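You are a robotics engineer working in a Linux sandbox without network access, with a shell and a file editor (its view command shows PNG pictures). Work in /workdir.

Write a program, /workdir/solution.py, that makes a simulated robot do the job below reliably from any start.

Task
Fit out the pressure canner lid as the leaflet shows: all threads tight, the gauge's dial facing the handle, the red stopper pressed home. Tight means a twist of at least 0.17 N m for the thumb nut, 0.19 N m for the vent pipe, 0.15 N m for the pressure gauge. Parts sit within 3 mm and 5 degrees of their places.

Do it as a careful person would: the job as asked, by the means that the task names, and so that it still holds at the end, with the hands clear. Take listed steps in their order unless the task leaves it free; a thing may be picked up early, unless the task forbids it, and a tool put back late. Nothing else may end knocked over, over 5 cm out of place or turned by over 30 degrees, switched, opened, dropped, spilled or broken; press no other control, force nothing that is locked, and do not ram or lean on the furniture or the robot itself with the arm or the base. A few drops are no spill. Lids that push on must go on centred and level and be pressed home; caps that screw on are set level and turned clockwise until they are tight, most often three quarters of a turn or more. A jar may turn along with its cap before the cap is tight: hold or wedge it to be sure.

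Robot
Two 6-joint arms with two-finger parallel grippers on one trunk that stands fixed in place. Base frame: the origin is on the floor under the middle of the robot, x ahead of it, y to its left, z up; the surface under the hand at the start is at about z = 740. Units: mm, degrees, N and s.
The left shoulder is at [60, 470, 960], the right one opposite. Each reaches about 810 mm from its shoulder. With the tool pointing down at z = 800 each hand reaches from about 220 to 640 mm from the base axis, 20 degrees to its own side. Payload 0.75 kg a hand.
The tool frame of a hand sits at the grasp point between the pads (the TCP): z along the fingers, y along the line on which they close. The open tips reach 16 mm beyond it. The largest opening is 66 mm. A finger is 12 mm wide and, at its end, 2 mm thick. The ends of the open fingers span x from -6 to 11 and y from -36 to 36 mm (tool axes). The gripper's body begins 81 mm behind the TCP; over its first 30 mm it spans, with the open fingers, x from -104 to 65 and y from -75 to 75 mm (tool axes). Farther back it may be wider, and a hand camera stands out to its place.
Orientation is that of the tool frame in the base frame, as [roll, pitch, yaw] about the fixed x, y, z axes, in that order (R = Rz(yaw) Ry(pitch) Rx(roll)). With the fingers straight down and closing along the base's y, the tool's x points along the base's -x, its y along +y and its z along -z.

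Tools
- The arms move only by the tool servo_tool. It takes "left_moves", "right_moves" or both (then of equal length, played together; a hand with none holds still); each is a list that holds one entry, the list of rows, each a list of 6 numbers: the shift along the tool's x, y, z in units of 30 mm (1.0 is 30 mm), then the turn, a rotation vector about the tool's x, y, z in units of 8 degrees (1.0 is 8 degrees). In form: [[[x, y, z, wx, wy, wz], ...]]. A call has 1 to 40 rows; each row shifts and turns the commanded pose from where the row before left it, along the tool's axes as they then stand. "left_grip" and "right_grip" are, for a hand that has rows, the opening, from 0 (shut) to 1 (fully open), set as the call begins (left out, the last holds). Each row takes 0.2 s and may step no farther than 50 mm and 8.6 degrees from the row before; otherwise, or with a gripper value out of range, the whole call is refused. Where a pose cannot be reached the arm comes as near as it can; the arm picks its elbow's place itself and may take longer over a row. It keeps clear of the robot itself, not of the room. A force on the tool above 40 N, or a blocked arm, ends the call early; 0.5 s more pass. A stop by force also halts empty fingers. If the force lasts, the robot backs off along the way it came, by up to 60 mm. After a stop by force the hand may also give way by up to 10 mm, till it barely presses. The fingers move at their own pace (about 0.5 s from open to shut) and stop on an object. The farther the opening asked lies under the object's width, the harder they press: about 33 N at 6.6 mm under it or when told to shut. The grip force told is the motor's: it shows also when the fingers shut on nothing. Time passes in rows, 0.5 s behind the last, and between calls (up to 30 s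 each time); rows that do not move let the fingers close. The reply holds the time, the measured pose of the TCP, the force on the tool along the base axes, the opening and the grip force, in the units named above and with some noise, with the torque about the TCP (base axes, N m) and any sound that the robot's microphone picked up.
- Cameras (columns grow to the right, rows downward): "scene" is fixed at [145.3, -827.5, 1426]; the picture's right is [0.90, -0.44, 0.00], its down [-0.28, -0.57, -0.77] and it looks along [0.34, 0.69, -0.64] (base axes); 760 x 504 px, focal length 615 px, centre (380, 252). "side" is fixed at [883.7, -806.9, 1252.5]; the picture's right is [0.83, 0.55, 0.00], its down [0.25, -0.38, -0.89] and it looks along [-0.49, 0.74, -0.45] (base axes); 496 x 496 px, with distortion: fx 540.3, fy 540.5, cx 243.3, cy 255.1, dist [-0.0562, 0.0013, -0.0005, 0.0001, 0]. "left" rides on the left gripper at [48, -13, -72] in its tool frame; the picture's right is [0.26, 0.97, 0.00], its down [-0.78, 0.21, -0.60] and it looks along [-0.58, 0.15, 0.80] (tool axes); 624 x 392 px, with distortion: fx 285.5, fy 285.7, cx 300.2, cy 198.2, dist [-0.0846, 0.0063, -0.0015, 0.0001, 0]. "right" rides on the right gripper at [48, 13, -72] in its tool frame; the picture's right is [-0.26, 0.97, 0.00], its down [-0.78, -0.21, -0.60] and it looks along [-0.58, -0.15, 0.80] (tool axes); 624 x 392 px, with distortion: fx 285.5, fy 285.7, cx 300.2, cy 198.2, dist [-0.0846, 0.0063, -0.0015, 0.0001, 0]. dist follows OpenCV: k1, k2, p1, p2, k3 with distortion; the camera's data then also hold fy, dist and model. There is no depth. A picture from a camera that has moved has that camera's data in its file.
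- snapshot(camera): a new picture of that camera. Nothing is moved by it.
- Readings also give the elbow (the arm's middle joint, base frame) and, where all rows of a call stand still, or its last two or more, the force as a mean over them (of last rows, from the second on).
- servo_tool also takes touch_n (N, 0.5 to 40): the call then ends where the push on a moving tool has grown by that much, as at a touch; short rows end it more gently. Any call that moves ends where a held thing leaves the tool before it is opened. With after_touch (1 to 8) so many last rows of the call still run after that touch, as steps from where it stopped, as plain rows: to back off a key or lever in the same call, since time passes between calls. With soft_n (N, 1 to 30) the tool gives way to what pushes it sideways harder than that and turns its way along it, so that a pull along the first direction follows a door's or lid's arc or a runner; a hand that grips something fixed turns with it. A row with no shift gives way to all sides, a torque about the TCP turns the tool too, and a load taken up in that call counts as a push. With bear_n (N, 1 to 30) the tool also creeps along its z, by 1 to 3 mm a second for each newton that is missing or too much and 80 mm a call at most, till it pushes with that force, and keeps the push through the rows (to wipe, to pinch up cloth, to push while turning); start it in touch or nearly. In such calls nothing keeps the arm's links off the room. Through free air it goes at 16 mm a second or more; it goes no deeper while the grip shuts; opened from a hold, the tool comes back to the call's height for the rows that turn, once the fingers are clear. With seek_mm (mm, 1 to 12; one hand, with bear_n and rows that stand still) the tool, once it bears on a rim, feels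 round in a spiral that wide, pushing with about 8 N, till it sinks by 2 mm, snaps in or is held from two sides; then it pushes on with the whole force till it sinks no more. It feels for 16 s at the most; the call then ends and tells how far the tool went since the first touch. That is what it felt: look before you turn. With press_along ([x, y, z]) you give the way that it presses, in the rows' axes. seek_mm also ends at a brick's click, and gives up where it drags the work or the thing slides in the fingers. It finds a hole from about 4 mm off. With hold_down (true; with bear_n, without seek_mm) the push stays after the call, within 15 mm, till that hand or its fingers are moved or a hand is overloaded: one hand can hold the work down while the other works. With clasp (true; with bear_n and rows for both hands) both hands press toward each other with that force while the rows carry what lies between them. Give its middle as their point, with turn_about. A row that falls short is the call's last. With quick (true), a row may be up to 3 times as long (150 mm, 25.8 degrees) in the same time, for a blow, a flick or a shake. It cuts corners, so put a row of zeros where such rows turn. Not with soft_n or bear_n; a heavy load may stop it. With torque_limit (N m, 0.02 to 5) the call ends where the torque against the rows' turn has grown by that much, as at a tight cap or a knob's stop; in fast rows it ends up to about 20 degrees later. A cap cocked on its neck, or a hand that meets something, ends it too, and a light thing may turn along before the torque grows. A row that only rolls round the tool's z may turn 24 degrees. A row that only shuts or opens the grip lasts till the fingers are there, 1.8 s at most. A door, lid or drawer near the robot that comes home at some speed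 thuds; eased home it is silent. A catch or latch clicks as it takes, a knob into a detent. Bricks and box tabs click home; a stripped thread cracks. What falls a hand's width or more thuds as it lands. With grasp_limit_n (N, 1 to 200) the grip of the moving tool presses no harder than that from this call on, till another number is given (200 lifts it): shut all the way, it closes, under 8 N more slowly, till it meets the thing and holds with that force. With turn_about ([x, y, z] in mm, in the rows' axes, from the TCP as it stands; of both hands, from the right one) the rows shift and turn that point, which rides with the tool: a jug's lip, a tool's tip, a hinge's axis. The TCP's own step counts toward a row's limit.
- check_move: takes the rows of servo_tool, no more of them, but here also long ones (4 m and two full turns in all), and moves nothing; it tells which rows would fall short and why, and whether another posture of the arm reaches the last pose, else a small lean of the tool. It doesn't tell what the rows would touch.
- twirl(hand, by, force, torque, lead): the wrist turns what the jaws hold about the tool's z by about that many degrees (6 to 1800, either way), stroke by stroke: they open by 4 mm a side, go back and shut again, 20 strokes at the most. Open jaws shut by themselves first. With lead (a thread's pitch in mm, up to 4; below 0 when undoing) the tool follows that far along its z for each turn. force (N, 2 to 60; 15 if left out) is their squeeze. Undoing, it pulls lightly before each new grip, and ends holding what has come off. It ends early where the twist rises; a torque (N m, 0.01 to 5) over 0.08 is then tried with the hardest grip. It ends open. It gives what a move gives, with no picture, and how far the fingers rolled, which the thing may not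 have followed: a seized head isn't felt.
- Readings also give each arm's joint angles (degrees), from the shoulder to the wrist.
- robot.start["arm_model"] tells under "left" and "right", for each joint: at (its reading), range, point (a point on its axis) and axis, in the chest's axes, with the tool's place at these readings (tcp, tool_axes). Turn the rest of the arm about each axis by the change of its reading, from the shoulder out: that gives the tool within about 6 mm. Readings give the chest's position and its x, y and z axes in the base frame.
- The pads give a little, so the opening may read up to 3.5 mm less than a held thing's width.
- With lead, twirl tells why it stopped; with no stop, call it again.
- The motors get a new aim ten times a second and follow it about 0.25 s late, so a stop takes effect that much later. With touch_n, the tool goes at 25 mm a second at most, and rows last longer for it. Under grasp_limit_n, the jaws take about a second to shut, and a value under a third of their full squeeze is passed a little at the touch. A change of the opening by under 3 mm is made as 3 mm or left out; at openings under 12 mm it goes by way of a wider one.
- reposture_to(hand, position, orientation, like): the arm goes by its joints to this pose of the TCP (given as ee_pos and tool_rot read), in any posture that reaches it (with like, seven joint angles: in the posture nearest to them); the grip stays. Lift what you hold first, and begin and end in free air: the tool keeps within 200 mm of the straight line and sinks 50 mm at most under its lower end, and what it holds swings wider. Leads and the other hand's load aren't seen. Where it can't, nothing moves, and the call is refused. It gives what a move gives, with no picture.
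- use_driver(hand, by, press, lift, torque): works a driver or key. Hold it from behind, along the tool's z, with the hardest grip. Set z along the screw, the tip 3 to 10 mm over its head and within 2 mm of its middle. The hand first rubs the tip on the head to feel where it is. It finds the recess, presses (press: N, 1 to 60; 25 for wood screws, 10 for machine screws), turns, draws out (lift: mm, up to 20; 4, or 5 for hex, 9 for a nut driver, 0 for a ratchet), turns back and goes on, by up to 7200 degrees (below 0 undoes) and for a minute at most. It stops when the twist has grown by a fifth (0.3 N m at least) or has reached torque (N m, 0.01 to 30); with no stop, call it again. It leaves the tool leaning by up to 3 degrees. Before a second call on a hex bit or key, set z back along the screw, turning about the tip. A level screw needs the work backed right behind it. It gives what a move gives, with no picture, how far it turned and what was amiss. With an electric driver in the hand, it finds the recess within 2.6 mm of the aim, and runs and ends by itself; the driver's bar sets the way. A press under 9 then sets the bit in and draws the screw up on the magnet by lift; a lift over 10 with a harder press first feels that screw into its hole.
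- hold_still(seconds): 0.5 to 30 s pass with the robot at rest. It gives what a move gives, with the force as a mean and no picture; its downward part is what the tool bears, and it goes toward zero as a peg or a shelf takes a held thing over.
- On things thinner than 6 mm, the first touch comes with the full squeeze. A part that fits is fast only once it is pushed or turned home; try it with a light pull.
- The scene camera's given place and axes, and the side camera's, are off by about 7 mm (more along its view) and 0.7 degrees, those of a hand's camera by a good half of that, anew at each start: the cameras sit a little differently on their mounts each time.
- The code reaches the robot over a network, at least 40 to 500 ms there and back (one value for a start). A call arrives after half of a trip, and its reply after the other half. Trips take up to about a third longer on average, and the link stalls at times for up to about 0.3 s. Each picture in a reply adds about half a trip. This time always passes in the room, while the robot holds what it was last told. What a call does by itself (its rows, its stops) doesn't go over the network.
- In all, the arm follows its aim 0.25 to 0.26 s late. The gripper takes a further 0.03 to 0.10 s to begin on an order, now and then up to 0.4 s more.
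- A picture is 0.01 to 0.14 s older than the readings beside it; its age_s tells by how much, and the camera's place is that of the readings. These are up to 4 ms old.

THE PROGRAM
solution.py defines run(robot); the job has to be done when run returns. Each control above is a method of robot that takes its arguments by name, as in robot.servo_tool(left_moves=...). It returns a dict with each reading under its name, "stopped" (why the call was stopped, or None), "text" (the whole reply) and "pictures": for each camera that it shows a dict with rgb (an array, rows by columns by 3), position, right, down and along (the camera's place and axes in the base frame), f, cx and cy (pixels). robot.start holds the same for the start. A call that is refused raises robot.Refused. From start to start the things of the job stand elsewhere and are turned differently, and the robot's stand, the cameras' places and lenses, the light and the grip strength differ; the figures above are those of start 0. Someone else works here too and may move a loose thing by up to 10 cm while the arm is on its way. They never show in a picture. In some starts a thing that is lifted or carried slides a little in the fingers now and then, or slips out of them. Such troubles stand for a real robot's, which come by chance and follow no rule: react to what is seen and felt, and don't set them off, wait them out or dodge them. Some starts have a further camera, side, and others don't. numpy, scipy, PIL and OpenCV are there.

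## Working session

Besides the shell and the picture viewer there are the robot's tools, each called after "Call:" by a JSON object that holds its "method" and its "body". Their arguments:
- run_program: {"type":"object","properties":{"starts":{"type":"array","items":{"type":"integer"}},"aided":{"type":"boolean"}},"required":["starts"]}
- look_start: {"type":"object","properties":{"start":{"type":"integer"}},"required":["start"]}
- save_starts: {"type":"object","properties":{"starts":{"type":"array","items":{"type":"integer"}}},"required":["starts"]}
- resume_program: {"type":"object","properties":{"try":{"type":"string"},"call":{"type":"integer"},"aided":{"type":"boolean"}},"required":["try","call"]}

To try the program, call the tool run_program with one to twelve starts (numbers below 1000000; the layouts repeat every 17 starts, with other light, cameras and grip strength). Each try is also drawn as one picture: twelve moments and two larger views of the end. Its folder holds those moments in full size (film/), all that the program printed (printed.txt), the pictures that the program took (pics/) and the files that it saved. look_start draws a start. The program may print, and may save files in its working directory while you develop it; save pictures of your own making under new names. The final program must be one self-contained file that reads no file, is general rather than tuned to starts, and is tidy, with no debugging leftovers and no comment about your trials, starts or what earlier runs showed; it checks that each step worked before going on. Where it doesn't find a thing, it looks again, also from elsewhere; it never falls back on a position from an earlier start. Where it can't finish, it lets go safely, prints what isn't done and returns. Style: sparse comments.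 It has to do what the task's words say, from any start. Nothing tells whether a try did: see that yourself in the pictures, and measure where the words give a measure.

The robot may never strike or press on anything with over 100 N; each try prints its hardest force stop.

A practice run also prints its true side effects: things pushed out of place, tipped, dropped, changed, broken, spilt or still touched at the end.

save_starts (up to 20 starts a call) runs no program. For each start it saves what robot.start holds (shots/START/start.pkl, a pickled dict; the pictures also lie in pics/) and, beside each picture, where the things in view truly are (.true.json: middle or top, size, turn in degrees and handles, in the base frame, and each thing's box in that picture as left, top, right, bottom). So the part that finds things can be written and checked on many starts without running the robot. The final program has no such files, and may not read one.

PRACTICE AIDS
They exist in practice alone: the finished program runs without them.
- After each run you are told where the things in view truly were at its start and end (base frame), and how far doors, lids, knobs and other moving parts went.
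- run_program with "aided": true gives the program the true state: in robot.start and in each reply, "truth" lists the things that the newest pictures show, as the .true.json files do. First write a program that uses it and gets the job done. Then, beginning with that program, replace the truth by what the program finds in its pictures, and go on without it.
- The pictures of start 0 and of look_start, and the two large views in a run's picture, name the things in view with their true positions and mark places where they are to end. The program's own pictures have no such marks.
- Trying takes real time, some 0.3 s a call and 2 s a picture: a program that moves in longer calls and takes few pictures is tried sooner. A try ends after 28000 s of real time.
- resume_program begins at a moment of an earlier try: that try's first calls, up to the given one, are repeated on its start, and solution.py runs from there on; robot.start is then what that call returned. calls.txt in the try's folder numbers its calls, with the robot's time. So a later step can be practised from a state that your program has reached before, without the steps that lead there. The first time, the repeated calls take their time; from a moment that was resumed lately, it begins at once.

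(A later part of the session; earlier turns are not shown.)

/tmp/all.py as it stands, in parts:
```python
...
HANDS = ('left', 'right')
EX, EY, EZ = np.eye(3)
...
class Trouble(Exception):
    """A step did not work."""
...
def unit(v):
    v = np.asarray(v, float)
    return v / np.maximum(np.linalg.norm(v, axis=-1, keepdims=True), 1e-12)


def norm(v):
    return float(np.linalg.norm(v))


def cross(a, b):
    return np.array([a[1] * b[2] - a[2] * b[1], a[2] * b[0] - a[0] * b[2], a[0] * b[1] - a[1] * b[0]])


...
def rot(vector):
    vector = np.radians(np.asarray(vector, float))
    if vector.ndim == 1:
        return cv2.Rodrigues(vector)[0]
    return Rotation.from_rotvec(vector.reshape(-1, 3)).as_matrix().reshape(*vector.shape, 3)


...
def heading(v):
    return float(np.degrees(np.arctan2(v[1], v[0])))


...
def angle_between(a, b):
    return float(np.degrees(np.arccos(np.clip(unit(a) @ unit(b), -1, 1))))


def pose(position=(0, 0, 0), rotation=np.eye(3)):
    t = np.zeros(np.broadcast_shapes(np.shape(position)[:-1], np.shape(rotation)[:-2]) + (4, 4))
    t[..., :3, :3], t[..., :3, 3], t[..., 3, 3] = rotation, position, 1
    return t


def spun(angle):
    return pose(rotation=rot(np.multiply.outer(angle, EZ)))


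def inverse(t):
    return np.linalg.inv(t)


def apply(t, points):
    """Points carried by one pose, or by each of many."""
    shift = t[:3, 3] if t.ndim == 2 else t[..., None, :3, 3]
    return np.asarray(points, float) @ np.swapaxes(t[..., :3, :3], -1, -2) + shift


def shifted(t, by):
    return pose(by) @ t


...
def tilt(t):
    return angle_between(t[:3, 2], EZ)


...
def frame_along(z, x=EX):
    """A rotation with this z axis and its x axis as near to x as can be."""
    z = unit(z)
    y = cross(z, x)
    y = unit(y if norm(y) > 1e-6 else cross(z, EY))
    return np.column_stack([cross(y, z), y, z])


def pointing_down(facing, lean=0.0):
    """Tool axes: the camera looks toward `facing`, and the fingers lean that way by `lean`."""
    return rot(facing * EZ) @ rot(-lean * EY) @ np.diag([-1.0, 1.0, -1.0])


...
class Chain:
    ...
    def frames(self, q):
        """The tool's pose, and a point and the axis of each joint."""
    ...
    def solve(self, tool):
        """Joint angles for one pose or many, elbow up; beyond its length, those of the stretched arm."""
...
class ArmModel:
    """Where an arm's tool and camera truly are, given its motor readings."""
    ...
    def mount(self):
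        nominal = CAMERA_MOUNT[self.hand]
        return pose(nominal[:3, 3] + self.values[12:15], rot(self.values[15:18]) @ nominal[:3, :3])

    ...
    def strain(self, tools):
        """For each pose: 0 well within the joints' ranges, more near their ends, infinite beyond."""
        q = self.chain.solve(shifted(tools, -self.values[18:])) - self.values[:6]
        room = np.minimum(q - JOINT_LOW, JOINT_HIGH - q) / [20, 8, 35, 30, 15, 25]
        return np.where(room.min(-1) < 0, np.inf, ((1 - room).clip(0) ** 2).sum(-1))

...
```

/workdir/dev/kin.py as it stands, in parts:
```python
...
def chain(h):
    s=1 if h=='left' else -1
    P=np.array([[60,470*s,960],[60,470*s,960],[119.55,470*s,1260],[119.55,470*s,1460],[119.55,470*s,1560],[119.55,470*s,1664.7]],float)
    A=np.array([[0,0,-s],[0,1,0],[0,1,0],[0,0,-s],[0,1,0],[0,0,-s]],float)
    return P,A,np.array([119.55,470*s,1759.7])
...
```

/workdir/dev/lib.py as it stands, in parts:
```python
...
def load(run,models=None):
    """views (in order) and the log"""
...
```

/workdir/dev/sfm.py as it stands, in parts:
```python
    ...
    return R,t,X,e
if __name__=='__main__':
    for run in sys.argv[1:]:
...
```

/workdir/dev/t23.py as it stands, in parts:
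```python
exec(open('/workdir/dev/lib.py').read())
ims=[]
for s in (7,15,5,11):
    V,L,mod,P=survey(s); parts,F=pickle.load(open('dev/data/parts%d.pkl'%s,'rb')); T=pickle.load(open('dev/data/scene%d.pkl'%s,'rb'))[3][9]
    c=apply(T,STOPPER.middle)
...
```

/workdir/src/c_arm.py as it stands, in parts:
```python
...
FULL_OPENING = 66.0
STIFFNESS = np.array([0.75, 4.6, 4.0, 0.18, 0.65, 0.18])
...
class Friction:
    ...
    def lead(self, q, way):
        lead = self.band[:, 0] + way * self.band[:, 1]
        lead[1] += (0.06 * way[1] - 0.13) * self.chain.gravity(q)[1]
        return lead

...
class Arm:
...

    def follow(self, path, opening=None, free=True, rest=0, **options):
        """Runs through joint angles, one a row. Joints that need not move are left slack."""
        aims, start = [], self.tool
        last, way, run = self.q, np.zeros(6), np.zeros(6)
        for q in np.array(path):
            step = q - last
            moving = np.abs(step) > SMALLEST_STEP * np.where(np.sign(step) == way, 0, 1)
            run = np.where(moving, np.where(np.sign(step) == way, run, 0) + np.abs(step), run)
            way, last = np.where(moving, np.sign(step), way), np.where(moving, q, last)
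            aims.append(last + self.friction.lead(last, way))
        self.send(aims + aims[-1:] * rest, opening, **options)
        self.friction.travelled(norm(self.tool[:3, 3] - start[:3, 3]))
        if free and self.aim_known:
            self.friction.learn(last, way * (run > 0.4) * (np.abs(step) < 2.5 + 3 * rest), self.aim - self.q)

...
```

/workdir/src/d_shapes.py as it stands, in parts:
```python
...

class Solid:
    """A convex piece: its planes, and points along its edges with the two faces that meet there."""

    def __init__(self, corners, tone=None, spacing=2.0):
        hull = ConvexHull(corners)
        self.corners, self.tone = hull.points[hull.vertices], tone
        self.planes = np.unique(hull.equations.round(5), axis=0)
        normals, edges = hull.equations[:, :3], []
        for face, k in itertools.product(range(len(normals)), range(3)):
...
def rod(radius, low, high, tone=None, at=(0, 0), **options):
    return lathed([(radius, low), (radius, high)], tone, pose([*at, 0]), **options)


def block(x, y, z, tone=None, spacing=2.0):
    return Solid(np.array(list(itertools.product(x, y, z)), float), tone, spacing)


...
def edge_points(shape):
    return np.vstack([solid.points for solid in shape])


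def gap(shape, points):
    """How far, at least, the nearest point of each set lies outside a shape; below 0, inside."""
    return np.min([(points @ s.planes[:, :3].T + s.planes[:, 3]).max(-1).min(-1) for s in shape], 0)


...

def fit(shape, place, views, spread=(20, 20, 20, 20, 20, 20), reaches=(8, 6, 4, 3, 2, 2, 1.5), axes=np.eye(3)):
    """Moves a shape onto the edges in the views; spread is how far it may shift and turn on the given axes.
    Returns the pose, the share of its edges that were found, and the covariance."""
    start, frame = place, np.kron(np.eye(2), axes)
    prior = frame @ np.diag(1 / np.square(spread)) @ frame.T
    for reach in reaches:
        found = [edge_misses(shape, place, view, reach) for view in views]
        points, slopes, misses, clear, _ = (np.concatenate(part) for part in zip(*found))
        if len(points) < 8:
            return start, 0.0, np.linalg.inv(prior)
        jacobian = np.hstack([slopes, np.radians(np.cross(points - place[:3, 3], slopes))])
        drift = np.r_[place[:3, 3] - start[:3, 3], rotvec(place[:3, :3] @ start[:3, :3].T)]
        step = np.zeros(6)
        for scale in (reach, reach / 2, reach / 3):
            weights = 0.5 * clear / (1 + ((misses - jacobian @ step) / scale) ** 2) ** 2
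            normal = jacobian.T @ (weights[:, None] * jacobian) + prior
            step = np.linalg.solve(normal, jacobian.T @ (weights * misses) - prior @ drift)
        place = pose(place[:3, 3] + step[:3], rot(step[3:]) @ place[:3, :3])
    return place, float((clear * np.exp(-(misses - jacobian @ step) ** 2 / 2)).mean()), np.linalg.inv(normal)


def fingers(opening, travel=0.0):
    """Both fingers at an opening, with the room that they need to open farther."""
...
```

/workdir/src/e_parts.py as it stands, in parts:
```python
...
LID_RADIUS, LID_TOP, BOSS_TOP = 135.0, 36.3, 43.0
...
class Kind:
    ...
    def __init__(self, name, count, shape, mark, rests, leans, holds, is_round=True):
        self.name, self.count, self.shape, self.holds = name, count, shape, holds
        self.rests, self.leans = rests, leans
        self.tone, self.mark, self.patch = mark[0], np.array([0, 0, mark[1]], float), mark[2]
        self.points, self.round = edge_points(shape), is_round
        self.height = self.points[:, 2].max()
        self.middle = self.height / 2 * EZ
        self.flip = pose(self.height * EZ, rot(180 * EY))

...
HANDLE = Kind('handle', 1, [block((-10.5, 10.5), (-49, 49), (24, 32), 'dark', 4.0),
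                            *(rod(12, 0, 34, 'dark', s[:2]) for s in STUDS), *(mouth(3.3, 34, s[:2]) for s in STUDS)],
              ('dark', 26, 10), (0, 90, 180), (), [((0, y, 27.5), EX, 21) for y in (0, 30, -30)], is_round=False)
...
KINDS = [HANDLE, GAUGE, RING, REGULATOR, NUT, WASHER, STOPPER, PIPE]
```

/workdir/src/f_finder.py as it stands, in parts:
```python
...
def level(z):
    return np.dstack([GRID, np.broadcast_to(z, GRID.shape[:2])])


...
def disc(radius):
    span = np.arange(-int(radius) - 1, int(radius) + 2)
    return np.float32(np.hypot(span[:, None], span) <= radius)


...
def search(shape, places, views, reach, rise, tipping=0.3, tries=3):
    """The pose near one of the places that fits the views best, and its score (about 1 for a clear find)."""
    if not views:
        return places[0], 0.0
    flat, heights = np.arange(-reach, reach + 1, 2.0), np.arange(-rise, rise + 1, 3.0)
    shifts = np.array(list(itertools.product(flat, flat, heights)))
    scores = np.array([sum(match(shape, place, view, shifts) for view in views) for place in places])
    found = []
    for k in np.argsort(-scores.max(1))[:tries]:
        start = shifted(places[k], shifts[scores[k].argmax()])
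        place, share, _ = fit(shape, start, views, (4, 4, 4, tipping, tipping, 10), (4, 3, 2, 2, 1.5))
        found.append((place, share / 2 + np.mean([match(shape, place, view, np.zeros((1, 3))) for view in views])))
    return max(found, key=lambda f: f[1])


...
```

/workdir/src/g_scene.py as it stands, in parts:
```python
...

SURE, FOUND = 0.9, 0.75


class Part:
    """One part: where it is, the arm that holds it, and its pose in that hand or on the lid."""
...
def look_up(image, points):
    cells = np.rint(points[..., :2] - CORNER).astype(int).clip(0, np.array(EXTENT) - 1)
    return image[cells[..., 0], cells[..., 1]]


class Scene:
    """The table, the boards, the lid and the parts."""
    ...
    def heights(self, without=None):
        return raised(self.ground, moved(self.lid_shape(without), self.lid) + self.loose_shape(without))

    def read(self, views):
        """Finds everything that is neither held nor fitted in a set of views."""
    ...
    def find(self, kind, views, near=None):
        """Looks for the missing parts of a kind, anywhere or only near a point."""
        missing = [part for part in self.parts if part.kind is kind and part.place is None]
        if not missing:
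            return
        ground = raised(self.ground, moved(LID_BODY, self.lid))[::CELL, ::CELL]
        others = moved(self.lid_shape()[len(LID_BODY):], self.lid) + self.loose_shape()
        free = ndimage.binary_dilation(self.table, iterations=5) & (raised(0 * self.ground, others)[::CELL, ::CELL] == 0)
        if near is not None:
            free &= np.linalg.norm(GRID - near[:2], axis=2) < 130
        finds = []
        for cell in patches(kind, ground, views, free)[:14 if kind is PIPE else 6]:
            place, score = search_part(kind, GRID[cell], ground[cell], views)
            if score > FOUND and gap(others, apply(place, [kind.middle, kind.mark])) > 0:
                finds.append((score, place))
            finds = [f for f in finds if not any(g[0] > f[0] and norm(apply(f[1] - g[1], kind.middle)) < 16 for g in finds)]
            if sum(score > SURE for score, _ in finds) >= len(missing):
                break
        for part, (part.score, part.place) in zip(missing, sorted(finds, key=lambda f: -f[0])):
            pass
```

```bash
cd /workdir && python3 - <<'EOF'
p='/workdir/src/f_finder.py'; s=open(p).read()
s=s.replace("(4, 4, 4, tipping, tipping, 10), (4, 3, 2, 2, 1.5))","(4, 4, 4, tipping, tipping, 10), REACHES[2 * (tipping < 1):])")
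open(p,'w').write(s)
p='/workdir/src/d_shapes.py'; s=open(p).read()
s=s.replace("reaches=(8, 6, 4, 3, 2, 2, 1.5)","reaches=REACHES").replace("class Solid:","REACHES = (8, 6, 4, 3, 2, 2, 1.5)\n\n\nclass Solid:")
open(p,'w').write(s)
p='/workdir/src/g_scene.py'; s=open(p).read()
s=s.replace("SURE, FOUND = 0.9, 0.75\n\n\n","").replace("score > FOUND","score > 0.85 * kind.sure").replace("score > SURE","score > kind.sure")
open(p,'w').write(s)
p='/workdir/src/e_parts.py'; s=open(p).read()
s=s.replace("        self.points, self.round","        self.sure = {'blue': 1.2, 'red': 1.1}.get(self.tone, 0.9)\n        self.points, self.round")
s=s.replace("        self.flip = pose","        self.spins = spun(np.arange(0.0, 360, 15 if is_round else 180))\n        self.flip = pose")
open(p,'w').write(s)
p='/workdir/src/c_arm.py'; s=open(p).read()
s=s.replace('''    def follow(self, path, opening=None, free=True, rest=0, **options):
        """Runs through joint angles, one a row. Joints that need not move are left slack."""
''','''    def bend(self, q, force, twist=0.0):
        """How far the aims must lead the soft joints for a force at the tool and a twist about the vertical."""
        tool, points, axes = self.chain.frames(q)
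        return ((np.cross(tool[:3, 3] - points, force) / 1000 + twist * EZ) * axes).sum(1) / STIFFNESS

    def follow(self, path, opening=None, free=True, rest=0, extra=0.0, **options):
        """Runs through joint angles, one a row. Joints that need not move are left slack."""
''').replace("aims.append(last + self.friction.lead(last, way))","aims.append(last + self.friction.lead(last, way) + extra)")
open(p,'w').write(s)
EOF
cat > src/h_plan.py <<'EOF'


# ---------------------------------------------------------------- choosing grasps

PAD = 1.5
BODY = [block((-108, 70), (-80, 80), (-115, -76), spacing=14), block((32, 66), (-30, 30), (-80, -57), spacing=10),
        rod(50, -250, -115, sides=8, spacing=30)]
PALM = np.array(list(itertools.product(range(-95, 60, 15), range(-60, 61, 15), [-76])))
PASSING, LID_MOVE = 6.0, 5.0


@functools.lru_cache(None)
class Hand:
    """The room that a hand takes while it opens from a width."""

    def __init__(self, width):
        self.width, self.opening = width, min(width + 12, FULL_OPENING)
        self.shape = fingers(width, self.opening - width) + BODY
        self.points = np.vstack([edge_points(self.shape), PALM])

    def gap_to(self, other, tools):
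        """The gap to another hand, for each of its poses in this hand's frame."""
        return np.minimum(gap(self.shape, apply(tools, other.points[::2])), gap(other.shape, apply(inverse(tools), self.points[::2])))


class Relief:
    """Tells how much room there is over a height map."""

    def __init__(self, heights):
        self.tight, self.loose = (cv2.dilate(np.float32(heights), np.uint8(disc(r))) for r in (1.5, 5.5))

    def room(self, tools, points, loose=True):
        points = apply(tools, points)
        return (points[..., 2] - look_up(self.loose if loose else self.tight, points)).min(-1)

    def cost(self, tools, points):
        tight, loose = self.room(tools, points, False), self.room(tools, points)
        return np.where(tight < -0.7, np.inf, 0.5 * (2 - tight).clip(0) + 0.2 * (1 - loose).clip(0, 10))


class Grasp:
    """A way to hold a part, but for its spin about the part's axis."""

    def __init__(self, hold, rank, lean, depth):
        self.middle, closing, width = hold
        self.hand, self.screws = Hand(width), rank == 0 and lean == 0
        self.tool = pose(self.middle, pointing_down(heading(closing) - 90, lean)) @ pose([-PAD, 0, -depth])
        self.cost = 0.3 * rank + 0.3 * (depth - 10.5)


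@functools.lru_cache(None)
def grasps(kind):
    every = [Grasp(hold, rank, lean, depth) for rank, hold in enumerate(kind.holds)
             for lean in range(-180, 180, 15) for depth in (10.5, 13.5)]
    return [g for g in every if gap(Hand(g.hand.width + 2).shape, apply(inverse(g.tool), kind.points)) > -0.3]


def passing_costs(kind, tool, hand):
    """For a hand that holds a part at this tool pose: the cost of each grasp of the other hand, and its pose."""
    quarters = kind.spins[::6] if kind.round else kind.spins
    if kind.round:
        quarters = spun(heading(tool[:3, 1]) - 90) @ quarters
    costs, poses = [], []
    for grasp in grasps(kind):
        tools, cost = quarters @ grasp.tool, np.full(len(quarters), np.inf)
        apart = tools[:, :3, 2] @ tool[:3, 2] < 0.3
        if apart.any():
            room = hand.gap_to(grasp.hand, inverse(tool) @ tools[apart])
            cost[apart] = np.where(room < 1.5, np.inf, PASSING + grasp.cost + 8 / room.clip(1, 12))
        costs.append(cost.min())
        poses.append(tools[cost.argmin()])
    return np.array(costs), poses


@functools.lru_cache(None)
def passing_row(kind, index):
    grasp = grasps(kind)[index]
    return passing_costs(kind, grasp.tool, grasp.hand)[0]


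def pose_costs(arm, tools, hand, relief):
    """What speaks against each pose: the joints' ends, there and a little higher, lean, and things in the way."""
    lean = np.degrees(np.arccos((-tools[..., 2, 2]).clip(-1, 1)))
    cost, some = np.full(lean.shape, np.inf), lean < 58
    if some.any():
        cost[some] = 2 * (arm.model.strain(tools[some]) + arm.model.strain(shifted(tools[some], 40 * EZ))) + (lean[some] / 30) ** 2
    some = np.isfinite(cost)
    if some.any():
        cost[some] += relief.cost(tools[some], hand.points)
    return cost


def level_frame(kind, place):
    """The pose of a part, a round one spun so that its y axis is level."""
    return pose(place[:3, 3], frame_along(place[:3, 2], EZ if tilt(place) % 180 > 3 else EX)) if kind.round else place


def pick_options(arm, part, relief):
    """For each grasp: its least cost, and the tool's pose. The handle may be taken a little askew."""
    place, costs, poses = level_frame(part.kind, part.place), [], []
    banks = np.array([0, 6, -6, 12, -12] if part.kind is HANDLE else [0])
    for grasp in grasps(part.kind):
        askew = pose(grasp.middle, rot(np.outer(banks, EY))) @ pose(-np.array(grasp.middle))
        tools = place @ part.kind.spins[:, None] @ askew @ grasp.tool
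        cost = pose_costs(arm, tools, grasp.hand, relief) + grasp.cost + np.abs(banks) / 3
        costs.append(cost.min())
        poses.append(tools.reshape(-1, 4, 4)[cost.argmin()])
    return np.array(costs), poses


class Route:
    """What it costs to get a part to its goal from each grasp of each arm, passing it on twice at most."""

    def __init__(self, arms, kind, goals, threaded, relief):
        self.kind, self.other = kind, dict(zip(arms, arms[::-1]))
        self.direct = {arm: np.array([pose_costs(arm, goals @ g.tool, g.hand, relief).min() if g.screws or not threaded
                                      else np.inf for g in grasps(kind)]) for arm in arms}

    @functools.cached_property
    def onward(self):
        """The cost from each grasp with no more than one passing."""
        costs = {}
        for arm, other in self.other.items():
            ends = [k for k in np.argsort(self.direct[other])[:12] if np.isfinite(self.direct[other][k])]
            costs[arm] = np.min([self.direct[arm]] + [passing_row(self.kind, k) + self.direct[other][k] for k in ends], 0)
        return costs

    def best_pick(self, options):
        """The arm, the grasp's number and the whole cost."""
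        def cheapest(costs):
            return min(((arm, c.argmin(), c.min()) for arm, c in costs.items()), key=lambda choice: choice[2])

        choice = cheapest({arm: costs + self.direct[arm] for arm, costs in options.items()})
        if choice[2] > PASSING + 2:
            choice = cheapest({arm: costs + self.onward[arm] for arm, costs in options.items()})
        if choice[2] > 2 * PASSING + 4:
            for arm, costs in options.items():
                for k in np.argsort(costs)[:12]:
                    total = costs[k] + (passing_row(self.kind, k) + self.onward[self.other[arm]]).min()
                    choice = (arm, k, total) if total < choice[2] else choice
        return choice


def meeting(part, taker, taken, hands, lid, relief):
    """The pose of a held part at which the other arm can best take it; `taken` is that tool's pose on the part."""
    giver, given = part.arm, inverse(part.in_hand)
    turns = np.array(list(itertools.product((0, -25, 25), (0, -25, 25), range(0, 360, 20))), float)
    ways = (rot(turns[:, :1] * EZ) @ rot(turns[:, 1:2] * EX) @ frame_along(giver.side * EY) @ rot(turns[:, 2:] * EZ)
            @ frame_along(taken[:3, 2] - given[:3, 2]).T)
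    spots = np.array([[max(lid[0, 3] + ahead, 380), lid[1, 3] / 2, z] for ahead in (0, -50) for z in (860, 890, 920, 950, 990)])
    places = (pose(spots[:, None], ways) @ pose(-part.kind.middle)).reshape(-1, 4, 4)
    cost = places[:, 2, 3] / 60 + 2 * (places @ taken @ taker.model.mount())[:, 2, 2].clip(-0.3)
    for arm, grip, hand in zip((giver, taker), (given, taken), hands):
        for back in (0, 90):
            tools = places @ grip @ pose(-back * EZ)
            cost += 2 * arm.model.strain(tools)
            some = np.isfinite(cost)
            cost[some] += np.where(relief.room(tools[some], hand.points[::3]) < 20, np.inf, 0)
    return places[cost.argmin()] if np.isfinite(cost.min()) else None


def viewpoint(arms, point, relief, earlier):
    """An arm and a tool pose from which to see a point well, and from another side than the earlier views."""
    turns = np.array([pointing_down(facing, lean) for facing in range(0, 360, 20) for lean in (0, 18, 36)])
    spots = np.array([[-8, 0, 60], [-25, 0, 90], [-70, 0, 110], [-130, 0, 150]])
    tools = (pose(point, turns)[:, None] @ pose(-spots)).reshape(-1, 4, 4)
    costs = []
    for arm in arms:
        sight = (tools @ arm.model.mount())[:, :3, 3] - point
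        line = point + unit(sight)[:, None] * np.arange(28, 130, 3)[:, None]
        cost = (2 * arm.model.strain(tools) + np.linalg.norm(sight, axis=1) / 40 + 8 * np.abs(unit(sight)[:, 2] - 0.78)
                + np.abs(arm.chain.solve(tools) - arm.q).max(1) / 150 + 5 * (line[..., 2] < look_up(relief.loose, line)).any(1))
        for view in earlier:
            cost += 12 * (unit(sight) @ unit(view.eye - point) - 0.6).clip(0) + 1.5 * (view.model is not arm.model)
        costs.append(np.where(relief.room(tools, Hand(FULL_OPENING).points[::2]) < 15, np.inf, cost))
    if not np.isfinite(np.min(costs)):
        raise Trouble('no camera can get a look there')
    which, best = np.unravel_index(np.argmin(costs), np.shape(costs))
    return arms[which], tools[best]
EOF
cat > dev/t24.py <<'EOF'
exec(open('/workdir/dev/lib.py').read())
cv2.setNumThreads(1)
class FA:
    def __init__(s,h): s.hand=h; s.model=ArmModel(h); s.chain=s.model.chain; s.side=s.chain.side; s.q=s.chain.solve(pose([250,450*s.side,1030],pointing_down(0)))
def scene(s):
    S=Scene(); S.lid,S.ground,S.table,pl=pickle.load(open('dev/data/scene%d.pkl'%s,'rb'))
    for p,T in zip(S.parts,pl): p.place=T
    return S
arms=[FA(h) for h in HANDS]
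if __name__=='__main__':
  print({k.name:len(grasps(k)) for k in KINDS},len(Hand(24).points))
  for s in map(int,sys.argv[1:]):
    S=scene(s); o='%2d'%s; t0=time.time()
    for p in S.parts:
        R=Relief(S.heights(p)); opt={a:pick_options(a,p,R) for a in arms}
        o+=' %s'%p.kind.name.split()[-1][:2]+'/'.join('%.1f'%opt[a][0].min() for a in arms).replace('inf','-')
        if p.kind is HANDLE:
            r=Route(arms,p.kind,S.lid@pose([0,0,LID_TOP])@p.kind.spins,False,R); a,k,c=r.best_pick({a:opt[a][0] for a in arms}); T=opt[a][1][k]
            o+='[%s %.1f lean %.0f direct %s]'%(a.hand[0],c,angle_between(T[:3,2],-EZ),'/'.join('%.1f'%r.direct[a].min() for a in arms))
    print(o,'t%.0f'%(time.time()-t0))
EOF
time dev/par.sh dev/t24.py
```

```text
{'handle': 116, 'gauge': 174, 'weight ring': 48, 'regulator': 30, 'thumb nut': 48, 'washer': 48, 'stopper': 48, 'vent pipe': 48} 767
 0 ha0.3/-[l 8.7 lean 45 direct 5.2/0.0] ga-/0.6 ri-/0.0 ri-/0.1 re-/0.0 nu0.2/1.2 nu0.3/- wa0.0/- wa0.0/- st0.0/- pi0.2/- t2
 1 ha0.0/-[l 1.9 lean 25 direct 1.0/0.0] ga-/0.6 ri-/0.0 ri-/0.8 re-/0.0 nu0.8/- nu0.4/3.9 wa0.0/- wa0.0/4.5 st0.0/0.3 pi0.3/- t1
 2 ha0.0/-[l 0.8 lean 15 direct 0.3/0.2] ga-/0.3 ri-/0.3 ri-/0.9 re-/0.0 nu0.5/- nu0.7/- wa0.0/- wa0.0/- st0.0/- pi0.0/- t1
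 3 ha1.3/-[l 2.4 lean 30 direct 1.1/1.6] ga-/0.3 ri-/0.4 ri-/0.4 re-/0.0 nu0.0/- nu0.1/- wa0.0/- wa0.0/- st0.0/- pi0.0/- t1
 4 ha0.0/-[l 0.3 lean 0 direct 0.0/1.0] ga-/0.3 ri-/0.0 ri-/0.0 re-/0.2 nu1.4/- nu0.0/- wa0.0/- wa0.0/- st0.0/- pi0.3/- t1
 5 ha4.3/-[l 15.5 lean 32 direct 3.6/0.0] ga-/1.0 ri-/0.4 ri-/0.1 re-/0.3 nu0.0/4.5 nu0.0/- wa0.0/- wa0.0/- st0.0/2.3 pi0.5/- t1
 6 ha5.2/-[l 7.1 lean 22 direct 0.7/0.9] ga-/1.0 ri-/0.0 ri-/0.0 re-/0.0 nu0.4/- nu0.2/- wa0.0/- wa0.0/- st0.0/- pi0.0/- t1
 7 ha0.0/-[l 0.2 lean 3 direct 0.0/0.3] ga-/0.3 ri-/0.6 ri-/0.0 re-/0.2 nu1.5/- nu0.6/- wa0.0/- wa0.0/- st0.8/- pi0.0/- t1
 8 ha0.3/-[l 2.7 lean 30 direct 1.3/1.1] ga-/0.3 ri-/0.5 ri-/0.3 re-/0.2 nu0.0/- nu0.0/- wa0.0/- wa0.0/- st0.0/- pi0.2/- t1
{'handle': 116, 'gauge': 174, 'weight ring': 48, 'regulator': 30, 'thumb nut': 48, 'washer': 48, 'stopper': 48, 'vent pipe': 48} 767
 9 ha0.0/-[l 2.4 lean 30 direct 1.0/0.0] ga-/0.3 ri-/0.0 ri-/0.6 re-/0.0 nu0.3/0.7 nu0.5/2.5 wa0.0/- wa0.0/- st0.0/4.9 pi0.0/- t1
10 ha-/-[l inf lean 175 direct 1.0/0.4] ga-/0.3 ri-/0.1 ri-/0.6 re-/0.0 nu0.0/- nu0.0/- wa0.0/- wa0.0/- st0.0/- pi0.0/- t2
11 ha1.0/-[l 12.9 lean 55 direct inf/0.2] ga-/0.5 ri-/0.3 ri-/0.1 re-/0.0 nu0.0/0.9 nu0.0/1.0 wa0.0/- wa0.0/- st0.0/- pi0.1/- t1
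12 ha0.0/-[l 0.8 lean 15 direct 0.3/0.3] ga-/0.3 ri-/0.0 ri-/0.3 re-/0.3 nu0.8/- nu0.0/- wa0.0/- wa0.0/- st0.0/- pi0.0/- t1
13 ha0.1/-[l 0.3 lean 5 direct 0.0/0.3] ga-/0.3 ri-/0.0 ri-/0.6 re-/0.0 nu0.3/- nu0.0/- wa0.1/- wa0.3/- st0.0/- pi0.4/- t1
14 ha0.3/-[l 1.3 lean 10 direct 0.8/0.8] ga-/0.3 ri-/1.1 ri-/0.4 re-/0.0 nu0.5/- nu0.0/- wa0.0/- wa0.0/- st0.0/- pi0.2/- t1
15 ha0.0/-[l 0.0 lean 5 direct 0.0/1.1] ga-/0.3 ri-/0.0 ri-/0.5 re-/0.1 nu0.2/- nu0.5/- wa0.0/- wa0.0/- st0.0/- pi0.3/- t1
16 ha0.7/-[l 2.4 lean 25 direct 1.3/1.0] ga-/0.3 ri-/0.1 ri-/0.4 re-/0.2 nu0.0/- nu0.0/- wa0.0/- wa0.0/- st0.0/- pi0.0/- t1
real	0m9.825s
user	0m18.993s
sys	0m0.295s
```

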